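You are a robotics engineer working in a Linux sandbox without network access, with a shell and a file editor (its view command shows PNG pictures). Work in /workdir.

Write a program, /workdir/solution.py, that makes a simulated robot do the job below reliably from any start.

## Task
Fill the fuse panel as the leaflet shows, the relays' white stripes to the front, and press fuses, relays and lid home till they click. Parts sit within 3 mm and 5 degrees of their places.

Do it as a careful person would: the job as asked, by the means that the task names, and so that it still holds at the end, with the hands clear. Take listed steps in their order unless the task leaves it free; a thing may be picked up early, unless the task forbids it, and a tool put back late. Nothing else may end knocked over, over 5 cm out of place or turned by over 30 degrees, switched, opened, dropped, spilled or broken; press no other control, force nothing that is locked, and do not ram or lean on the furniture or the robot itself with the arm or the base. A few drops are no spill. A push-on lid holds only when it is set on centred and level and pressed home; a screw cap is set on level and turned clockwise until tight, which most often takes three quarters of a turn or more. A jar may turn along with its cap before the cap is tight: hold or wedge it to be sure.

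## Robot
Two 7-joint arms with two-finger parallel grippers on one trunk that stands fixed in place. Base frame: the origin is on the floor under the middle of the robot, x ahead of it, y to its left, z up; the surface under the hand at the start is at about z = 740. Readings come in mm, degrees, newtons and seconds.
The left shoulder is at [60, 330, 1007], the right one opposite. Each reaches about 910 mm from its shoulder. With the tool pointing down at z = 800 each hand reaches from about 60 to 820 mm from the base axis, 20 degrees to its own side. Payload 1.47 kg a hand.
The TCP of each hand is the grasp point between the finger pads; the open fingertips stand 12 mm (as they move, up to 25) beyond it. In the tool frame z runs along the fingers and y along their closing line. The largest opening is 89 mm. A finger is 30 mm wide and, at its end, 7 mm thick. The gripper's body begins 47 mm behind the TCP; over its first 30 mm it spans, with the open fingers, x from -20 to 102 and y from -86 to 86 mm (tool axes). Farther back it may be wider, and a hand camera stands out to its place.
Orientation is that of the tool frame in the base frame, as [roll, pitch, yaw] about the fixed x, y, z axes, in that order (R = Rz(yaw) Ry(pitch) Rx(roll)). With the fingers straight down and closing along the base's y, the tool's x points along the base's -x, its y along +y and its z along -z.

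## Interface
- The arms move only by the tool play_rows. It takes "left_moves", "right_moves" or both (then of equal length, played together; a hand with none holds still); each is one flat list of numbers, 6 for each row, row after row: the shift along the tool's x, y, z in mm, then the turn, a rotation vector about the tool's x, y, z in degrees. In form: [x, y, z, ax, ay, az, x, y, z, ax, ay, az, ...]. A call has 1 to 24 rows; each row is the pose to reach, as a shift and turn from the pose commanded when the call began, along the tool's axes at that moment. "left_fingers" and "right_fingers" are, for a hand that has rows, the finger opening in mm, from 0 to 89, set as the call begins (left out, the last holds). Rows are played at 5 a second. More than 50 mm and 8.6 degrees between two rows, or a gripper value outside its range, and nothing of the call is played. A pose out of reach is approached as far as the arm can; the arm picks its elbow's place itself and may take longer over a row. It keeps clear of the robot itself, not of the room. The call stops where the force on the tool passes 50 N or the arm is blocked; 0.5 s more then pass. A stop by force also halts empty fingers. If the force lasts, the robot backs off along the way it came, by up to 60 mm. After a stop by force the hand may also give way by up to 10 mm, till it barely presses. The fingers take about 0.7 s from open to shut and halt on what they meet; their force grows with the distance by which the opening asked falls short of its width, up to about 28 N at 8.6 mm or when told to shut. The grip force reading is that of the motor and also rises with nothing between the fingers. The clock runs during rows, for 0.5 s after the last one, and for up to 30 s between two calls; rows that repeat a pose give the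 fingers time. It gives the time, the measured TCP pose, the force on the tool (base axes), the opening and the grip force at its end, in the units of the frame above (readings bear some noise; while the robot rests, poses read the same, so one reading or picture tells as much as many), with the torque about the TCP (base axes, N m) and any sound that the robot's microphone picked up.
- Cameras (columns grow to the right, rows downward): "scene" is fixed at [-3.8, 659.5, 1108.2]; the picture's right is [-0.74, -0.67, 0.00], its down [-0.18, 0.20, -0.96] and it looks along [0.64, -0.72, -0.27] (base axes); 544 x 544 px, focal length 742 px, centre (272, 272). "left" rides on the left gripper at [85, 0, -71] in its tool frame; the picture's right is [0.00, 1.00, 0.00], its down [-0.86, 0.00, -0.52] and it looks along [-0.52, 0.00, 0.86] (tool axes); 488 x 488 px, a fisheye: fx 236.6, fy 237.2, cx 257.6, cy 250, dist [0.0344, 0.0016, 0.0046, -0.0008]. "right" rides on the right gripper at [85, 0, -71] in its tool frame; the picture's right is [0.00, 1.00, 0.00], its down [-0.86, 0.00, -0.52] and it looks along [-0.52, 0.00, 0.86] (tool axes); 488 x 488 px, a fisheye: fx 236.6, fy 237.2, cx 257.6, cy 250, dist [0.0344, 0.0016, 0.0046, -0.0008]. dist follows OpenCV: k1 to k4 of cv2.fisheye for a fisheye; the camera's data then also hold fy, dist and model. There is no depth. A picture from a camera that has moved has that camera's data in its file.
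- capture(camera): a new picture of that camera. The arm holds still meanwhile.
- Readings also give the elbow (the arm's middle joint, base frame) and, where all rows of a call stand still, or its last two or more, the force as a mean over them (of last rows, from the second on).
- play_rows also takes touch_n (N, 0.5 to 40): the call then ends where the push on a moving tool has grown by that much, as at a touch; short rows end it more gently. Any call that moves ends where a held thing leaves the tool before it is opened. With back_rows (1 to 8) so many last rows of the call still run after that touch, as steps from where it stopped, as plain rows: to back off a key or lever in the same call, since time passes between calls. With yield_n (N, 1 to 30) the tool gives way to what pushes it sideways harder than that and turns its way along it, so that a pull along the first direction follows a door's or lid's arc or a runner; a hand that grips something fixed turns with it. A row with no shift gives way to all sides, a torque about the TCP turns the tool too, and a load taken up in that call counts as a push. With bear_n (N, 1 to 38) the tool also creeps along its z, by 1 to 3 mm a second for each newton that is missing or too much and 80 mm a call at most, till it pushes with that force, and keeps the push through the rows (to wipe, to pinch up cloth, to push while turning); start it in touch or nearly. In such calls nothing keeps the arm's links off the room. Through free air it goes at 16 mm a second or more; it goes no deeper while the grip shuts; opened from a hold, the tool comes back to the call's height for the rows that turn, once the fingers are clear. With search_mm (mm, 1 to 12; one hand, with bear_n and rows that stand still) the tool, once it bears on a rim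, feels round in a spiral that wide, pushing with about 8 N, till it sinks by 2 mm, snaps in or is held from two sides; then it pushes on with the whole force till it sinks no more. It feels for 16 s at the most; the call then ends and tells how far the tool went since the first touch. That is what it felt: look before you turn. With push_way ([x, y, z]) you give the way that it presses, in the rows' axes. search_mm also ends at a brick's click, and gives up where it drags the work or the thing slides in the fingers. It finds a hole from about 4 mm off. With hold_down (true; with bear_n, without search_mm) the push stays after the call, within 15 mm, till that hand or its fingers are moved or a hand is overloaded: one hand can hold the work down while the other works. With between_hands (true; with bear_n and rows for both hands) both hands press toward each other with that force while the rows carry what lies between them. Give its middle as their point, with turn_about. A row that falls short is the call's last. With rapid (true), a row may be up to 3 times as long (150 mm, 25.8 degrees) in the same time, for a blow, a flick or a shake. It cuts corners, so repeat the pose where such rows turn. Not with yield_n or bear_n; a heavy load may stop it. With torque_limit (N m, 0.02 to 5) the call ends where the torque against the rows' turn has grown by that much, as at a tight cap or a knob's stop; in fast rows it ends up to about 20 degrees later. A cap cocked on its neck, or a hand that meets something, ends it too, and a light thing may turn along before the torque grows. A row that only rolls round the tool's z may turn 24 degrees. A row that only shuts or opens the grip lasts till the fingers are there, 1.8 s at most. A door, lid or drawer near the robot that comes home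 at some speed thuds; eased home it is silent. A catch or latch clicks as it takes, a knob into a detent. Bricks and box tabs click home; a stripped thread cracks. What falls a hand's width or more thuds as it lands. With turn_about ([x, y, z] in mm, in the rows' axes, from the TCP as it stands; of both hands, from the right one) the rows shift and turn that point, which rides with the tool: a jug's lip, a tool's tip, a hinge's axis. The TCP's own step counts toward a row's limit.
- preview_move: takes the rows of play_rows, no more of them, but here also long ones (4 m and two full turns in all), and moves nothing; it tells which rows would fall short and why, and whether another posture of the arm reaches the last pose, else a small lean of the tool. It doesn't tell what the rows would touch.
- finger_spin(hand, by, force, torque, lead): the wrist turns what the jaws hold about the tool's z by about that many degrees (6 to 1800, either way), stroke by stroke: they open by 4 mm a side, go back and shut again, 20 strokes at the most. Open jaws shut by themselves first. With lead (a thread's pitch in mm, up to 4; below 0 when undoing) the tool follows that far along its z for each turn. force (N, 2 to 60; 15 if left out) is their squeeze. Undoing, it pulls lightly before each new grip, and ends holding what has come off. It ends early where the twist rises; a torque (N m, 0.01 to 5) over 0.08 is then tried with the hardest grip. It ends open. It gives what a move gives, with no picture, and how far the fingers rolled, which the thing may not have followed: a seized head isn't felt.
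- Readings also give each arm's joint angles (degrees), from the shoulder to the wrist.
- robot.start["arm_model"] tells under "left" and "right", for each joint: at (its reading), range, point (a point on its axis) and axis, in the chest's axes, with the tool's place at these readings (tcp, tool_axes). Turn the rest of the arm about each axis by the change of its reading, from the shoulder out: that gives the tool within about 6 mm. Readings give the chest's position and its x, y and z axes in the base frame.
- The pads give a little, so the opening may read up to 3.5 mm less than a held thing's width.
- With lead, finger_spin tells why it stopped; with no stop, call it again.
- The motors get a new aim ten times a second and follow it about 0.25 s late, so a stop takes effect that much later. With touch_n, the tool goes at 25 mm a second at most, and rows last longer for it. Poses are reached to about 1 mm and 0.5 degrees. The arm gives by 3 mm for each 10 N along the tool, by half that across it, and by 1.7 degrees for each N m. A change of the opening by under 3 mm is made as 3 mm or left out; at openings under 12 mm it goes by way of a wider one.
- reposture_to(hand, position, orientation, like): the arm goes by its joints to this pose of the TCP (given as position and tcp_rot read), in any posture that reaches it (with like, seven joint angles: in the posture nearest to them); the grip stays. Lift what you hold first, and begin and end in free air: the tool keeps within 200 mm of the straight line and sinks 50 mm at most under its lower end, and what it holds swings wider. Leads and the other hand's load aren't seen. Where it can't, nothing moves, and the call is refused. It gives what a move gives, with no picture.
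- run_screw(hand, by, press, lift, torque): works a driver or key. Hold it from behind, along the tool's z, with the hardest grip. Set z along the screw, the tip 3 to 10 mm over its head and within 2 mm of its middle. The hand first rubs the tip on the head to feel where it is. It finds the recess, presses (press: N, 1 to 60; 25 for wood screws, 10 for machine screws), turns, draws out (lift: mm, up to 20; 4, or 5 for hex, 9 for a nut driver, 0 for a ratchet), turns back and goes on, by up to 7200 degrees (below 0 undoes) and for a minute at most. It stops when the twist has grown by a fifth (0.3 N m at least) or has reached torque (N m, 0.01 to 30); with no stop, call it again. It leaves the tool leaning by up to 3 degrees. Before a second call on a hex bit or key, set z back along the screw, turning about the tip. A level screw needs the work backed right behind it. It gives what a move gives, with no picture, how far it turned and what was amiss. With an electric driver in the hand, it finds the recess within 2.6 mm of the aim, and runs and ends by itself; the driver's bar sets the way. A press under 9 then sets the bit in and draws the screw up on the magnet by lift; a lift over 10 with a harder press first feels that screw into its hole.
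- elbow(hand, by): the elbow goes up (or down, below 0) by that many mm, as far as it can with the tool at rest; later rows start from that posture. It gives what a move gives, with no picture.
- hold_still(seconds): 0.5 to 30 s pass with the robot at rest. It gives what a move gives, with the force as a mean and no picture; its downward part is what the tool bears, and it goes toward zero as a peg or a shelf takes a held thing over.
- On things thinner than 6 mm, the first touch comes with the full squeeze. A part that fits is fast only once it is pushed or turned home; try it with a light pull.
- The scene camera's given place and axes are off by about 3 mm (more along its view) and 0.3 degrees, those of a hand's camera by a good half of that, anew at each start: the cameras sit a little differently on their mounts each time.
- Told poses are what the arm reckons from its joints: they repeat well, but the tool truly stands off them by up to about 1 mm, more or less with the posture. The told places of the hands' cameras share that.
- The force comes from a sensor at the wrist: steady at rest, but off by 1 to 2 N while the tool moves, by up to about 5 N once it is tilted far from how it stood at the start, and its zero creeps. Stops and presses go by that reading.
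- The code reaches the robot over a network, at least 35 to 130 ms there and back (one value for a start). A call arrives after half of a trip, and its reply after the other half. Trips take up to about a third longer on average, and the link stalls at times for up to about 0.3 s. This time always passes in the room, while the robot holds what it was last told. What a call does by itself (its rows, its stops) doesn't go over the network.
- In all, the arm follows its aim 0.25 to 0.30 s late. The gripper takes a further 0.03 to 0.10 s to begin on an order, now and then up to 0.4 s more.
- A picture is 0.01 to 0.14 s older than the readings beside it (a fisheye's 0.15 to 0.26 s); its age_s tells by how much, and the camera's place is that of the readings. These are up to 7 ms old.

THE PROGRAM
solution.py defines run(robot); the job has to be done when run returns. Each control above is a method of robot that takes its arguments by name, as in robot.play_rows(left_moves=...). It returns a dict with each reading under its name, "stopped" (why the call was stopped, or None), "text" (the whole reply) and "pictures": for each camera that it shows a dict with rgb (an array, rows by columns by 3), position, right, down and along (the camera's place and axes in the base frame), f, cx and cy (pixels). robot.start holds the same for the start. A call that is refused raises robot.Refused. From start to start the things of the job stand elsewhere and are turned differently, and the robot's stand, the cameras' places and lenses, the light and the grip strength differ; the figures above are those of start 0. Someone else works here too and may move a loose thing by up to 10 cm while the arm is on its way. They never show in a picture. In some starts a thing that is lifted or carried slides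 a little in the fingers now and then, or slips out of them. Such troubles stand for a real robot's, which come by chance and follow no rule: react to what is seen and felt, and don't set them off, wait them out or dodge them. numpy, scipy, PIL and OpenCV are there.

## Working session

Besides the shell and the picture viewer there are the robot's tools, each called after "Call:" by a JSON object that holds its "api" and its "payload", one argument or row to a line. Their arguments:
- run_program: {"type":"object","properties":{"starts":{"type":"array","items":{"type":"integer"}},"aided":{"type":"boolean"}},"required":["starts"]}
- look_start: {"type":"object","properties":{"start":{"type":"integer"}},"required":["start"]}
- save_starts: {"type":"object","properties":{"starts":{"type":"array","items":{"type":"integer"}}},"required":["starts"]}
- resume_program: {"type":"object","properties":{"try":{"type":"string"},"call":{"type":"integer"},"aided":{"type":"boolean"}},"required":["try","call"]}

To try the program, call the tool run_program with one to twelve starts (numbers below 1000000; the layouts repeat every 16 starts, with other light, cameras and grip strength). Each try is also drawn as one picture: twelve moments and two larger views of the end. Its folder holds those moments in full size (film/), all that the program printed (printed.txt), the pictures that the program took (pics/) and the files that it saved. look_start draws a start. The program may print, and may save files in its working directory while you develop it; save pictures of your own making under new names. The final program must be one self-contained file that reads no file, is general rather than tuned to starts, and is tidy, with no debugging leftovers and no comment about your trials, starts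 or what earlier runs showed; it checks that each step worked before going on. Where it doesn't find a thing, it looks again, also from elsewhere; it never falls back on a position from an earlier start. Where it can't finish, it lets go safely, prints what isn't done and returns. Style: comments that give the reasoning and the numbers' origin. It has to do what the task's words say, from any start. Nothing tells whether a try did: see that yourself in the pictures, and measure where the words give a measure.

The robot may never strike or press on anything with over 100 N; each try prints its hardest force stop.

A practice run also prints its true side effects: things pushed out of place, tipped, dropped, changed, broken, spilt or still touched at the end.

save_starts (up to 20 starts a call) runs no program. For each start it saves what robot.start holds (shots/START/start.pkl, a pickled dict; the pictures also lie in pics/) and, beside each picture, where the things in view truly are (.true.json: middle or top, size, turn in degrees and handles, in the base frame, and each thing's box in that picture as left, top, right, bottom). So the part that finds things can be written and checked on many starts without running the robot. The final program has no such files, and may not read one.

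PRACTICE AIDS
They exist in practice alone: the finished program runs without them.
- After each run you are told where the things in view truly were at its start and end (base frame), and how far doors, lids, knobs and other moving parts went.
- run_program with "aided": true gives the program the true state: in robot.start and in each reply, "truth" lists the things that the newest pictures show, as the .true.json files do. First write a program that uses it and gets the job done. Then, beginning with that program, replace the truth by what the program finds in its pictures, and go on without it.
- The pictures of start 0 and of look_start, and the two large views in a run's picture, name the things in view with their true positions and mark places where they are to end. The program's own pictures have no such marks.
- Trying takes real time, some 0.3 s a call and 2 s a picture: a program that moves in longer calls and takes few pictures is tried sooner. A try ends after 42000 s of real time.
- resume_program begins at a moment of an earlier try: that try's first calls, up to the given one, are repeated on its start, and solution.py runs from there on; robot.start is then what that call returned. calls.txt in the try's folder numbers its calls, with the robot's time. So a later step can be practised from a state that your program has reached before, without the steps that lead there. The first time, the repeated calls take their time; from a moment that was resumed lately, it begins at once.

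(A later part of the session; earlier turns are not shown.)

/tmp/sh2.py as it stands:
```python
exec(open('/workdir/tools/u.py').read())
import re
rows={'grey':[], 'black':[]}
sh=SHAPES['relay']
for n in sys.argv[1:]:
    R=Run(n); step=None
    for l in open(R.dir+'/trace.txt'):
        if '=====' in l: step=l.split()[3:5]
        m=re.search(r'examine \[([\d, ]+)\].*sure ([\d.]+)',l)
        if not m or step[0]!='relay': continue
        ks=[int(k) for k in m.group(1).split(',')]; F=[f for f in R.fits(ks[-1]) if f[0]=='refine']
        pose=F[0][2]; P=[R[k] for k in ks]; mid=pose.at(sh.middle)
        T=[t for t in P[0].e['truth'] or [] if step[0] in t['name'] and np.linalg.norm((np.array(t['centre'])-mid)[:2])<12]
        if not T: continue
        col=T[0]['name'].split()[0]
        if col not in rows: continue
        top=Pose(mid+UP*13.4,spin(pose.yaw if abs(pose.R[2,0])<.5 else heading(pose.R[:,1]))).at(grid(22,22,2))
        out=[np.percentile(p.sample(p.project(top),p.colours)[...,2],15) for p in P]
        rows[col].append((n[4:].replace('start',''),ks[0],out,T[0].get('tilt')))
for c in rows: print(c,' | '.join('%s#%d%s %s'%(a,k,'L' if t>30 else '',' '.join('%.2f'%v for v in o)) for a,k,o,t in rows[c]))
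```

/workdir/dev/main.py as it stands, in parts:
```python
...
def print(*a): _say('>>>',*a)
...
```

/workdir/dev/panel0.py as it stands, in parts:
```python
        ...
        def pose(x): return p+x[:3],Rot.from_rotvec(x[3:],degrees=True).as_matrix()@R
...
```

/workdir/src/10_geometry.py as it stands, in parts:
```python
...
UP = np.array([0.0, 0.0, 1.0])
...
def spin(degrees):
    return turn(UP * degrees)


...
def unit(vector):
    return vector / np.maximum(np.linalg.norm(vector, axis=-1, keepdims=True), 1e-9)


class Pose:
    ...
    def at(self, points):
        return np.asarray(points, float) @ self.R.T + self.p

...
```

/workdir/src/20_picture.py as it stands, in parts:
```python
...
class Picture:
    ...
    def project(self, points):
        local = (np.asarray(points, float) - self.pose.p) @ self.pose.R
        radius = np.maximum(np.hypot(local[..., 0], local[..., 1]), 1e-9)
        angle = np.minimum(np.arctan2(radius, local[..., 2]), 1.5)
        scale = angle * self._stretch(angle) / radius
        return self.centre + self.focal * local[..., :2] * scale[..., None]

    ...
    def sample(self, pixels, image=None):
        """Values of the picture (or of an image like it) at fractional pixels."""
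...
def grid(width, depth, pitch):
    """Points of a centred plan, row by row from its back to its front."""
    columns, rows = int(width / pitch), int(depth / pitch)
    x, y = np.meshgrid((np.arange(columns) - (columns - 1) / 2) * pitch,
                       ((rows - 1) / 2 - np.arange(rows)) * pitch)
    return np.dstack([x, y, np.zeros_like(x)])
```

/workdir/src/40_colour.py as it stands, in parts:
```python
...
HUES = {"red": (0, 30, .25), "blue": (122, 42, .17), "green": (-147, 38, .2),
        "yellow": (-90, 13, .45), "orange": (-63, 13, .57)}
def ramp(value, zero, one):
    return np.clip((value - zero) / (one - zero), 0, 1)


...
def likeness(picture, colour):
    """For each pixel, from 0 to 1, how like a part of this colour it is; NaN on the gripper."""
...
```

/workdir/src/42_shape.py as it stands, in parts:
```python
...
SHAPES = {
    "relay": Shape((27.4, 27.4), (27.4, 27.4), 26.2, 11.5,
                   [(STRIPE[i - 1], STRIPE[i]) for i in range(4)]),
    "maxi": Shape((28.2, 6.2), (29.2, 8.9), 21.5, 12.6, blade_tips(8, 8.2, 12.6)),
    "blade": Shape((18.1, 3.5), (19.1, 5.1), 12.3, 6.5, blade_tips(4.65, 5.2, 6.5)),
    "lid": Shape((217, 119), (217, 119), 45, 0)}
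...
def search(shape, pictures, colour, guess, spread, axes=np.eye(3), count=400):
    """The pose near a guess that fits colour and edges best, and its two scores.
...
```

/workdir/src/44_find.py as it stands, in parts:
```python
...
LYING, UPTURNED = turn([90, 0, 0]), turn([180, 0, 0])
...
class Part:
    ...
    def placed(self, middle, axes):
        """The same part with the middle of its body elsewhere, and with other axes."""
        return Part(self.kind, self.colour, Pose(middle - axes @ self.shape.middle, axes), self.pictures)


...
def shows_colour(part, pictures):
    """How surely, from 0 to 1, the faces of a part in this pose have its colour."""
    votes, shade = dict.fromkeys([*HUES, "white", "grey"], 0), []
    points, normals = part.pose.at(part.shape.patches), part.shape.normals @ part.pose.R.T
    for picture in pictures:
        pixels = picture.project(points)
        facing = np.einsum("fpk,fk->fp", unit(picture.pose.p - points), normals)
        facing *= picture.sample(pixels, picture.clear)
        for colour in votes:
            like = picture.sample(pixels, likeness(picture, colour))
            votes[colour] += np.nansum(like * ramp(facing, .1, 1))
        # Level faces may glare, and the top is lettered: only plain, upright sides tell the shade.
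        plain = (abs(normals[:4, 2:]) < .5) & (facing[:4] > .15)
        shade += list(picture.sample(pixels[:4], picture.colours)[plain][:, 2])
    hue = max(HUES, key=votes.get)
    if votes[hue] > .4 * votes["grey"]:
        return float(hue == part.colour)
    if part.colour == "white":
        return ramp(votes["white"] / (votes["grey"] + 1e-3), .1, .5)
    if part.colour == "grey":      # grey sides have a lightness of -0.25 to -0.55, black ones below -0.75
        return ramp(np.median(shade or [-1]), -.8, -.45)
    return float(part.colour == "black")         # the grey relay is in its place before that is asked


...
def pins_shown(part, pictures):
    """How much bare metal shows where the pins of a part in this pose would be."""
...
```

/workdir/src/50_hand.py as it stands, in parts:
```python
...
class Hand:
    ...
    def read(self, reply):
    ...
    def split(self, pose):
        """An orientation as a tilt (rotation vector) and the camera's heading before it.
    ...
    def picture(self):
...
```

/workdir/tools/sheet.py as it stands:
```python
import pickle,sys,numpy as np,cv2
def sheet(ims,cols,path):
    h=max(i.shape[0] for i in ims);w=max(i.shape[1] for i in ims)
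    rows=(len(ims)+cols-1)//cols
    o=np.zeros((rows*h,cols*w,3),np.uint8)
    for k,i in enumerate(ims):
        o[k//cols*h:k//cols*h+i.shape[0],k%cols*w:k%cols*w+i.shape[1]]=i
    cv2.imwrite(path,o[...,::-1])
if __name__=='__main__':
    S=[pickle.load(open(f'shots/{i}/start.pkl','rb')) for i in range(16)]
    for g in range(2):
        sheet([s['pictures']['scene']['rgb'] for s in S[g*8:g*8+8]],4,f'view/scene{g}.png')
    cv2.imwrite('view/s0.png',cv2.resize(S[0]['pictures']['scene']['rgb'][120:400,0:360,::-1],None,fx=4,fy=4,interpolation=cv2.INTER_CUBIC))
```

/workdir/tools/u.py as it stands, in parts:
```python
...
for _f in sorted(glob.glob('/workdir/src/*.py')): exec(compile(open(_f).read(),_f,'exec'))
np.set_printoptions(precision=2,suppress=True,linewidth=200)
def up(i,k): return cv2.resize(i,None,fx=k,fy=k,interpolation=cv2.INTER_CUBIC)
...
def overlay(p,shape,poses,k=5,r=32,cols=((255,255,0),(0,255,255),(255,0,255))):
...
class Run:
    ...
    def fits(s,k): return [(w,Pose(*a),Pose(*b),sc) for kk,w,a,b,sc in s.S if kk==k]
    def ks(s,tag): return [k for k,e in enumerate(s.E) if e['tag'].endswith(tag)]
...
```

```bash
cd /workdir && cat > /tmp/sc2.py <<'EOF'
exec(open('/workdir/tools/u.py').read())
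def share(part,picture,colour):
    points, normals = part.pose.at(part.shape.patches), part.shape.normals @ part.pose.R.T
    pixels = picture.project(points)
    facing = np.einsum("fpk,fk->fp", unit(picture.pose.p - points), normals)*picture.sample(pixels, picture.clear)
    w=ramp(facing,.1,1)
    return np.nansum(picture.sample(pixels, likeness(picture, colour))*w)/(w.sum()+1e-3)
rows={}
for n in sys.argv[1:]:
    R=Run(n)
    for k in R.ks('pick'):
        kind,colour=R.E[k]['step'][:2]
        if colour not in HUES: continue
        p=R[k]; F=R.fits(k); pose=[f for f in F if f[0]=='refine'] or F
        part=Part(kind,colour,pose[0][2])
        s=share(part,p,colour); o=max((share(part,p,c),c) for c in list(HUES)+['grey'] if c!=colour)
        rows.setdefault(colour+' '+kind,[]).append((round(s,2),round(o[0],2),o[1][:3],n[4:].replace('start',''),k,round(F[0][3],1)))
for c,v in rows.items(): print(c,len(v),' '.join('%.2f/%.2f%s(%s#%d %.1f)'%x for x in sorted(v)[:4]))
EOF
python3 /tmp/sc2.py $(ls runs | grep '^03[245]')
sed -i 's/top=Pose(mid+UP\*13.4.*/top=mid+UP*13.4+grid(18,18,1.5)/' /tmp/sh2.py; python3 /tmp/sh2.py $(ls runs | grep '^03[245]') | cut -c1-2500
```

```text
green relay 25 0.43/0.29gre(14#62 2.4) 0.43/0.46gre(4#35 2.5) 0.45/0.13gre(13#35 2.8) 0.53/0.34gre(9#67 2.6)
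green maxi 23 0.78/0.12gre(10#179 2.7) 0.86/0.32gre(10#167 2.3) 0.92/0.05yel(1#44 2.3) 0.94/0.03yel(5#50 2.5)
blue maxi 19 0.83/0.23gre(4#57 2.8) 0.97/0.05gre(5#59 2.7) 0.97/0.07gre(6#40 2.6) 0.99/0.01gre(2#57 2.1)
red blade 31 0.83/0.00yel(0#61 3.4) 0.84/0.00yel(14#85 3.3) 0.88/0.00ora(9#125 3.3) 0.88/0.00yel(0#91 3.4)
orange blade 20 0.22/0.00red(15#51 1.9) 0.35/0.00yel(2#67 2.2) 0.35/0.00yel(7#62 2.0) 0.36/0.00yel(7#69 2.1)
yellow blade 31 0.26/0.10ora(15#57 1.9) 0.31/0.15ora(15#87 1.9) 0.36/0.39ora(10#207 2.3) 0.38/0.00ora(2#72 2.4)
blue blade 31 0.65/0.28gre(14#109 2.9) 0.65/0.59gre(4#88 2.7) 0.67/0.66gre(7#79 2.5) 0.70/0.50gre(7#84 2.7)
grey 0#15 0.20 0.17 0.07 | 3#15 0.15 0.21 0.02 | 3#18 0.15 0.21 0.02 | 3#37 0.13 0.23 0.02 | 5#15 0.19 0.23 0.09 | 9#12L 0.13 0.06 0.06 | 9#18L 0.12 0.03 0.04 | 9#24 0.18 0.10 0.10 | 1#12 0.16 0.13 0.05 | 2#18 0.15 0.16 0.08 | 6#15 0.17 0.24 0.05 | 7#12 -0.04 -0.01 0.08 | 8#12 0.20 0.15 0.10 | 10#12L 0.14 0.22 0.06 | 10#18L 0.14 0.20 0.04 | 10#24L 0.14 0.23 0.06 | 10#33L 0.14 0.23 0.06 | 10#39L -0.09 -0.31 -0.33 | 10#46L 0.14 0.22 0.07 | 10#52L 0.14 0.23 0.06 | 10#61L 0.13 0.23 0.05 | 10#81L 0.14 0.23 0.06 | 10#89 0.17 0.25 0.09 | 10#98 0.17 0.26 0.09 | 10#118 0.15 0.26 0.09 | 11#20 0.11 0.02 0.10 | 11#26 0.20 0.23 0.10 | 13#12 0.22 0.21 0.07 | 14#17 0.15 0.17 0.05 | 15#12 0.21 0.20 0.02 | 4#12 0.15 0.21 0.04
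black 0#12L -0.42 -0.61 -0.76 | 0#21L -0.43 -0.61 -0.77 | 0#27L -0.42 -0.71 -0.80 | 0#33 -0.28 -0.52 -0.64 | 3#12 -0.41 -0.22 -0.73 | 3#21 -0.42 -0.20 -0.73 | 3#40 -0.45 -0.20 -0.72 | 3#46 -0.41 -0.22 -0.70 | 5#12L -0.54 -0.32 -0.82 | 5#21L -0.55 -0.35 -0.84 | 5#27L -0.52 -0.43 -0.80 | 5#33 -0.34 -0.33 -0.64 | 9#30L -0.57 -0.76 -0.84 | 9#36L -0.51 -0.79 -0.83 | 9#43 -0.31 -0.44 -0.56 | 1#18 -0.46 -0.45 -0.68 | 2#12L -0.45 -0.65 -0.74 | 2#24L -0.48 -0.65 -0.75 | 2#30L -0.67 -0.61 -0.66 | 2#36 -0.37 -0.61 -0.67 | 6#12 -0.30 -0.37 -0.53 | 6#21 -0.30 -0.38 -0.52 | 7#18L -0.55 -0.55 -0.79 | 7#24 -0.33 -0.48 -0.69 | 8#18 -0.39 -0.48 -0.47 | 10#27 -0.39 -0.17 -0.67 | 10#30 -0.40 -0.20 -0.60 | 10#55 -0.41 -0.18 -0.67 | 10#58 -0.39 -0.19 -0.62 | 10#92 -0.39 -0.21 -0.61 | 10#95 -0.42 -0.20 -0.60 | 10#124 -0.39 -0.20 -0.61 | 11#12 -0.31 -0.29 -0.02 | 11#17L -0.42 -0.55 -0.80 | 11#33L -0.42 -0.55 -0.79 | 11#39L -0.45 -0.55 -0.78 | 11#45 -0.23 -0.45 -0.51 | 11#51 -0.26 -0.29 -0.53 | 13#18 -0.39 -0.36 -0.41 | 13#24 -0.20 -0.32 -0.48 | 14#12 -0.33 -0.30 0.00 | 14#27L -0.61 -0.66 -0.75 | 14#33L -0.52 -0.46 -0.76 | 14#39 -0.41 -0.34 -0.60 | 14#45 -0.39 -0.22 -0.63 | 15#18 -0.25 -0.36 -0.60 | 4#18 -0.43 -0.33 -0.59
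```

```bash
cd /workdir && cat > /tmp/v.py <<'EOF'
exec(open('/workdir/tools/u.py').read())
R=Run('035_start10'); sh=SHAPES['relay']
pose=[f for f in R.fits(41) if f[0]=='refine'][0][2]
ims=[overlay(R[k],sh,[pose],k=4,r=40) for k in (39,40,41)]
pose=[f for f in R.fits(48) if f[0]=='refine'][0][2]
ims+=[overlay(R[k],sh,[pose],k=4,r=40) for k in (46,47)]
cv2.imwrite('/tmp/o.png',np.hstack(ims)[...,::-1])
print([(round(f[3],2),f[2].at(sh.middle).round(1)) for f in R.fits(41)])
EOF
python3 /tmp/v.py
```

```text
[(1.33, array([ 540.2, -168.2,  754.2])), (1.32, array([ 540.6, -168.4,  755.3])), (0.59, array([ 542.1, -170.5,  786.6])), (0.47, array([ 542.5, -177.6,  799.8])), (0, array([ 540.2, -168. ,  751.9]))]
```

View /tmp/o.png

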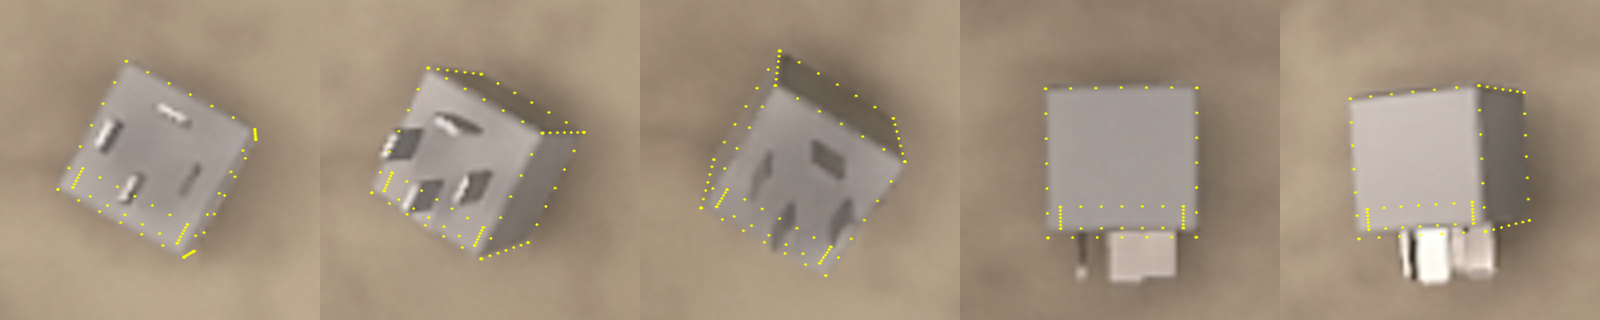

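```bash
cd /workdir && cat > /tmp/sh3.py <<'EOF'
exec(open('/workdir/tools/u.py').read())
import re
rows={}
sh=SHAPES['relay']
for n in sys.argv[1:]:
    R=Run(n); step=None
    for l in open(R.dir+'/trace.txt'):
        if '=====' in l: step=l.split()[3:5]
        m=re.search(r'examine \[([\d, ]+)\].*sure ([\d.]+)',l)
        if not m or step[0]!='relay': continue
        ks=[int(k) for k in m.group(1).split(',')]; F=[f for f in R.fits(ks[-1]) if f[0]=='refine']
        pose=F[0][2]; P=[R[k] for k in ks]; mid=pose.at(sh.middle)
        T=[t for t in P[0].e['truth'] or [] if step[0] in t['name'] and np.linalg.norm((np.array(t['centre'])-mid)[:2])<12]
        if not T: continue
        col=T[0]['name'].split()[0]; tilt=T[0].get('tilt')
        top=mid+UP*13.4+grid(18,18,1.5)
        V=[p.sample(p.project(top),p.colours)[...,2] for p in P]
        part=Part('relay',col,pose)
        turns=[spin(a)@pose.R for a in (0,90,180,270)]
        pins=sorted(pins_shown(part.placed(mid,a@LYING),P) for a in turns)
        rough=np.median([np.abs(v-cv2.GaussianBlur(v,(0,0),2)).mean() for v in V])
        rows.setdefault((col,int(round(tilt/90))),[]).append([min(np.percentile(v,q) for v in V) for q in (15,35,50)]+[pins[-1],pins[-1]-pins[-2],rough])
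for c,v in sorted(rows.items()):
    v=np.array(v); print(c,len(v),'min',v.min(0).round(3),'max',v.max(0).round(3))
EOF
sed -i 's/precision=2/precision=3/' tools/u.py; python3 /tmp/sh3.py $(ls runs | grep '^03[1245]')
```

```text
Traceback (most recent call last):
  File "/tmp/sh3.py", line 6, in <module>
    R=Run(n); step=None
  File "<string>", line 37, in __init__
  File "<string>", line 31, in _all
FileNotFoundError: [Errno 2] No such file or directory: '/workdir/runs/031_start0/P.pkl'
```

```bash
cd /workdir && python3 /tmp/sh3.py $(ls runs | grep '^03[245]')
```

```text
('black', 0) 30 min [-0.729 -0.4   -0.046  0.047  0.001  0.155] max [-0.315 -0.071  0.078  0.134  0.062  0.294]
('black', 1) 17 min [-0.843 -0.835 -0.829  0.577  0.453  0.008] max [-0.669 -0.633 -0.616  1.119  1.05   0.016]
('green', 0) 16 min [-0.247 -0.112  0.046  0.069  0.017  0.077] max [-0.019  0.133  0.259  0.185  0.092  0.162]
('green', 1) 11 min [-0.159 -0.145 -0.133  0.753  0.502  0.003] max [-0.075 -0.053 -0.03   1.175  1.105  0.006]
('grey', 0) 20 min [-0.037  0.03   0.12   0.091  0.007  0.044] max [0.096 0.184 0.302 0.342 0.26  0.109]
('grey', 1) 10 min [0.031 0.046 0.05  0.857 0.748 0.003] max [0.069 0.076 0.08  1.103 0.926 0.007]
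('grey', 2) 1 min [-0.332 -0.171 -0.153  0.206  0.043  0.074] max [-0.332 -0.171 -0.153  0.206  0.043  0.074]
```

```bash
cd /workdir && cat > /tmp/ms.py <<'EOF'
import re,glob,sys
for t in sorted(sum([glob.glob('/workdir/runs/%s*/trace.txt'%n) for n in sys.argv[1:]],[])):
    L=open(t).read().split('\n'); step=None; lean=None; nm=0
    for i,l in enumerate(L):
        if '=====' in l: step=l.split()[3:5]
        if ' picked' in l: lean=re.search(r'lean (\S+)',l).group(1); nm=0
        m=re.search(r'measure #(\d+) (\(.*?\)) tip moved (\S+) (\S+) (\S+) turn (\S+) (\S+) (\S+).*err (\S+ \S+ \S+) yaw \S+ tilt (\S+)',l)
        if m:
            nm+=1
            P=[]
            for q in L[i+1:]:
                if 'measure' in q or '=====' in q or '>>>' in q or 'push_home' in q: break
                p=re.search(r'press (\w+) xy \S+ \S+ \| (\S+)/.* (t\d+)?',q)
                if p: P.append(p.group(1)[0]+p.group(2)+(p.group(3) or ''))
            ent=dict(relay=10.7,maxi=12,blade=6.4,lid=12)[step[0]]
            big=abs(float(m.group(3)))>1.5 or abs(float(m.group(5)))>1.2 or any(p[0]=='m' for p in P)
            if big: print(t.split('/')[-2][1:].replace('_start','.'),step[0][:2],step[1][:3],'L'+lean,'#%d'%nm,m.group(2),'mv',m.group(3),m.group(5),'turn',m.group(7),'err',m.group(9),'t'+m.group(10),' '.join(P))
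EOF
python3 /tmp/ms.py 034 035
```

```text
34.1 ma gre L28 #1 (2.6) mv 0.3 0.1 turn 0.6 err 0.8 -0.3 0.6 t0 m10.6t1 C11.4t1
34.1 li bla L10 #1 (1.6) mv 2.3 0.1 turn 0.3 err -0.7 0.6 -0.0 t0 C2.1t0
34.2 ma gre L34 #1 (2.0) mv -0.2 -0.2 turn 1.2 err 0.6 0.0 -1.2 t0 m9.7t1 m12.8t2 C12.2t1
34.7 ma gre L10 #1 (2.5) mv 0.3 0.2 turn 0.6 err -0.7 0.1 -0.0 t0 m9.5t1 m13.5t1 m11.7t1 m11.9t1 m10.7t1 C13.1t0
34.8 re gre L10 #1 (1.9) mv -0.2 0.7 turn 0.4 err -0.5 -0.0 -0.7 t0 m8.6t0 C8.5t0
35.10 ma gre L-0 #1 (3.2) mv 4.8 5.8 turn 14.0 err -0.7 0.3 -2.3 t12 
35.10 ma gre L10 #2 (2.3) mv -3.9 -2.4 turn -7.9 err 6.0 0.1 -4.8 t178 m8.1t174 m12.3t174 m12.1t174
35.10 ma gre L10 #3 (2.0) mv -4.2 0.1 turn -11.4 err 17.4 0.5 16.7 t174 
35.10 ma gre L0 #1 (3.1) mv 6.0 4.9 turn 15.8 err -0.5 0.4 -2.6 t14 m9.0t2 C9.3t1
35.10 li bla L10 #1 (1.5) mv 3.4 0.2 turn 0.2 err 0.3 -0.2 0.5 t0 m7.5t0 C8.6t0
35.11 ma gre L16 #1 (3.0) mv 0.5 0.1 turn 0.8 err 0.3 -0.0 -0.9 t0 m8.8t1 C13.1t1
35.11 bl ora L10 #1 (2.5) mv -4.8 -0.9 turn -0.1 err -0.7 0.3 -1.0 t0 C6.1t2
35.14 ma gre L10 #1 (2.5) mv 0.6 0.1 turn 0.2 err -0.4 0.6 -0.4 t0 m10.2t0 m12.2t0 m12.6t0 m12.8t1 C12.3t0
35.14 bl red L0 #1 (3.1) mv 1.9 5.7 turn 14.7 err -2.8 1.3 -4.8 t11 m9.2t4
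35.14 bl red L0 #2 (3.1) mv 0.7 -0.5 turn 0.8 err -4.4 0.5 -6.6 t3 m8.0t5 m6.6t4 m6.6t4 m6.4t4 m6.7t4 m6.6t4 m6.7t4 C-1.6t0
35.15 re gre L10 #1 (1.8) mv -0.1 0.5 turn 1.3 err -0.9 0.7 -0.9 t1 m9.0t1 C8.7t0
35.4 ma blu L-0 #1 (2.8) mv 2.2 4.4 turn 10.4 err -1.2 0.5 -4.3 t7 m7.9t3 C9.5t2
35.4 bl ora L10 #1 (2.5) mv 0.4 0.1 turn 0.0 err 1.5 0.5 1.1 t0 m8.4t14 m6.2t14 m6.0t14 m6.1t14 m6.1t14 m6.0t14 m6.1t14 i6.4t14
```

```bash
cd /workdir && for r in 034_start1 034_start2 034_start7 035_start11 035_start14 035_start13 035_start15; do echo $r; awk '/===== maxi green/,/===== blade red/' runs/$r/trace.txt | grep 'press\|panel' | cut -c1-200 | sed 's/np.float64//'; done; grep -h "press" runs/034_start8/trace.txt runs/035_start15/trace.txt | grep -A1 miss | cut -c1-200
```

```text
034_start1
[315 392s]   panel #46 ('0.2 -0.2 0.2', (-0.01))
[329 404s] press miss xy 0.7 -0.3 | 10.6/3 10.5/6 10.4/6 10.3/8 10.2/9 10.2/9 side 2.7 drift 0.1 true 678 -155 791 t1
[350 421s] press CLICK xy 0.4 -0.1 | 11.4/4 11.3/4 9.7/5 9.2/6 7.4/6 7.3/9 5.7/12 4.5/16 4.5/16 side 2.3 drift 0.6 true 678 -155 781 t1
[377 458s]   panel #51 ('-0.2 0.2 -0.2', (-0.05))
[404 479s] press CLICK xy 0.3 0.2 | 9.6/4 9.4/5 8.0/6 7.4/7 6.9/6 5.1/9 4.0/13 3.2/17 -1.6/16 2.9/19 side 2.9 drift 0.8 true 651 -155 781 t1
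034_start2
[357 440s]   panel #53 ('0.7 0.3 1.2', (0.06))
[370 451s] press miss xy 0.3 -0.1 | 9.7/2 9.7/4 9.6/6 9.6/9 9.6/11 9.6/11 side 2.1 drift 0.4 true 628 -255 792 t1
[379 459s] press miss xy -0.6 0.4 | 12.8/2 12.8/6 12.8/9 12.8/9 13.2/0 12.8/9 side 2.3 drift 0.7 true 626 -254 794 t2
[398 475s] press CLICK xy -0.2 -0.2 | 12.2/2 12.2/4 11.8/6 11.6/7 11.5/11 11.4/14 4.6/9 4.2/17 4.2/17 side 3.2 drift 1.6 true 628 -255 781 t1
[436 528s]   panel #59 ('0.1 0.2 0.6', (0.01))
[454 543s] press CLICK xy 0.9 0.0 | 11.9/4 11.1/4 9.7/5 7.9/4 7.5/7 6.2/11 5.5/15 5.5/15 side 4.3 drift 0.8 true 601 -255 781 t1
034_start7
[282 354s]   panel #40 ('-0.2 -0.2 0.6', (-0.0))
[297 367s] press miss xy 0.3 -0.3 | 9.5/2 9.4/5 9.4/5 9.4/8 9.3/7 9.3/12 side 3.8 drift 0.5 true 628 -105 791 t1
[306 376s] press miss xy 0.2 -0.1 | 13.5/3 13.6/5 13.6/6 13.6/9 13.6/10 13.6/10 side 3.0 drift 0.6 true 626 -105 793 t1
[318 388s] press miss xy 0.2 -0.2 | 11.7/2 11.7/4 11.8/6 11.8/8 11.8/9 11.8/9 side 1.5 drift 0.3 true 629 -105 793 t1
[330 398s] press miss xy 0.3 0.2 | 11.9/3 12.0/5 12.0/7 12.0/8 12.0/10 12.0/10 side 1.6 drift 0.7 true 626 -105 793 t1
[342 408s] press miss xy 0.6 0.6 | 10.7/4 10.7/6 10.6/7 10.5/9 10.5/11 10.5/11 side 2.7 drift 0.4 true 628 -106 792 t1
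[360 424s] press CLICK xy 0.2 -0.1 | 13.1/2 12.5/3 11.7/4 11.6/7 11.5/8 11.5/13 4.5/8 11.4/14 side 4.3 drift 1.2 true 628 -105 781 t0
[386 459s]   panel #45 ('-0.2 -0.3 0.7', (0.07))
[409 479s] press CLICK xy 0.5 -0.1 | 8.5/4 8.3/4 7.3/6 5.1/5 5.0/7 4.3/10 3.1/14 -0.4/3 3.0/15 side 3.9 drift 0.8 true 601 -105 781 t0
035_start11
[415 533s]   panel #68 ('0.4 -0.2 1.0', (0.08))
[431 547s] press miss xy -0.2 -0.1 | 8.8/3 8.8/3 8.6/4 8.6/5 8.6/7 8.4/11 8.4/11 side 2.5 drift 0.5 true 628 -155 791 t1
[449 562s] press CLICK xy 0.6 -0.4 | 13.1/3 13.0/5 11.6/5 11.6/7 11.5/9 6.9/7 5.7/11 4.7/14 side 3.6 drift 1.2 true 628 -155 781 t1
[481 606s]   panel #74 ('0.0 -0.1 0.5', (0.04))
[503 624s] press CLICK xy 0.1 -0.0 | 9.6/2 8.0/2 7.5/4 6.8/4 6.3/7 4.3/8 2.9/11 -0.5/12 2.5/14 side 2.7 drift 1.0 true 601 -155 782 t1
035_start14
[461 594s]   panel #74 ('0.2 -0.5 0.8', (0.11))
[476 606s] press miss xy -0.1 -0.5 | 10.2/3 10.2/4 10.0/6 9.9/8 10.1/8 10.1/12 side 3.9 drift 1.2 true 628 -104 792 t0
[487 615s] press miss xy 0.5 0.5 | 12.2/3 11.9/4 11.8/6 11.7/8 11.7/10 11.7/10 side 2.1 drift 0.4 true 628 -105 792 t0
[498 624s] press miss xy 0.4 -0.2 | 12.6/3 12.5/5 12.5/8 12.5/8 12.5/11 12.5/11 side 1.7 drift 1.4 true 628 -104 792 t0
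[508 632s] press miss xy -0.5 -0.5 | 12.8/5 12.8/7 12.8/8 12.9/10 12.9/2 12.9/10 side 2.1 drift 0.4 true 625 -105 793 t1
[527 648s] press CLICK xy 0.9 0.5 | 12.3/3 11.9/6 11.4/6 11.3/8 11.2/10 11.0/14 2.9/8 0.5/11 10.9/16 side 3.2 drift 1.7 true 628 -105 781 t0
[563 695s]   panel #81 ('-0.2 -0.5 0.7', (0.09))
[586 713s] press CLICK xy 0.3 0.0 | 8.1/3 7.6/4 7.4/5 5.4/6 5.3/6 4.3/10 3.3/14 -1.6/14 2.8/17 side 1.6 drift 0.6 true 601 -105 780 t0
035_start13
[314 414s]   panel #47 ('0.6 0.1 0.7', (0.05))
[341 438s] press CLICK xy -0.2 -0.3 | 8.9/3 8.7/4 7.3/5 7.1/5 6.5/7 4.2/7 3.5/12 2.9/16 1.9/20 1.9/20 side 2.8 drift 1.2 true 628 -155 781 t0
[373 483s]   panel #53 ('0.6 0.0 0.4', (0.05))
[396 504s] press CLICK xy -0.5 0.2 | 7.0/3 6.4/4 5.5/4 4.2/5 3.7/7 3.2/8 1.5/13 1.5/13 side 2.5 drift 0.5 true 601 -155 781 t1
035_start15
[271 317s]   panel #35 ('0.2 0.5 0.5', (0.03))
[299 339s] press CLICK xy -0.3 -0.2 | 9.0/3 8.5/5 8.5/6 8.2/7 7.3/8 4.9/8 4.4/13 3.6/17 2.7/22 2.7/22 side 3.6 drift 0.9 true 678 -105 781 t0
[330 380s]   panel #41 ('0.2 0.1 0.3', (0.08))
[358 403s] press CLICK xy 0.4 0.4 | 10.7/3 9.5/4 9.1/4 8.2/6 7.9/6 4.9/8 4.5/12 3.7/16 3.2/20 -1.4/21 2.8/23 side 3.9 drift 1.4 true 651 -105 781 t0
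[201 234s] press miss xy 0.6 0.9 | 8.6/3 8.5/5 8.5/7 8.5/8 8.4/10 8.4/14 side 2.3 drift 1.9 true 670 -196 793 t0
[226 254s] press CLICK xy 0.5 -0.1 | 8.5/3 8.1/5 7.8/6 7.3/7 7.2/9 5.6/11 5.1/17 4.3/22 3.6/27 3.6/27 side 3.6 drift 1.4 true 670 -196 784 t0
--
[207 240s] press miss xy 0.5 0.1 | 9.0/3 9.0/4 8.9/7 8.9/9 8.9/11 8.7/14 side 3.3 drift 1.3 true 720 -96 793 t1
[234 262s] press CLICK xy 0.0 0.3 | 8.7/3 8.3/4 8.1/6 7.4/8 7.0/9 5.7/12 5.4/16 4.6/21 3.8/26 -1.3/25 3.6/29 side 4.9 drift 0.9 true 720 -96 784 t0
```

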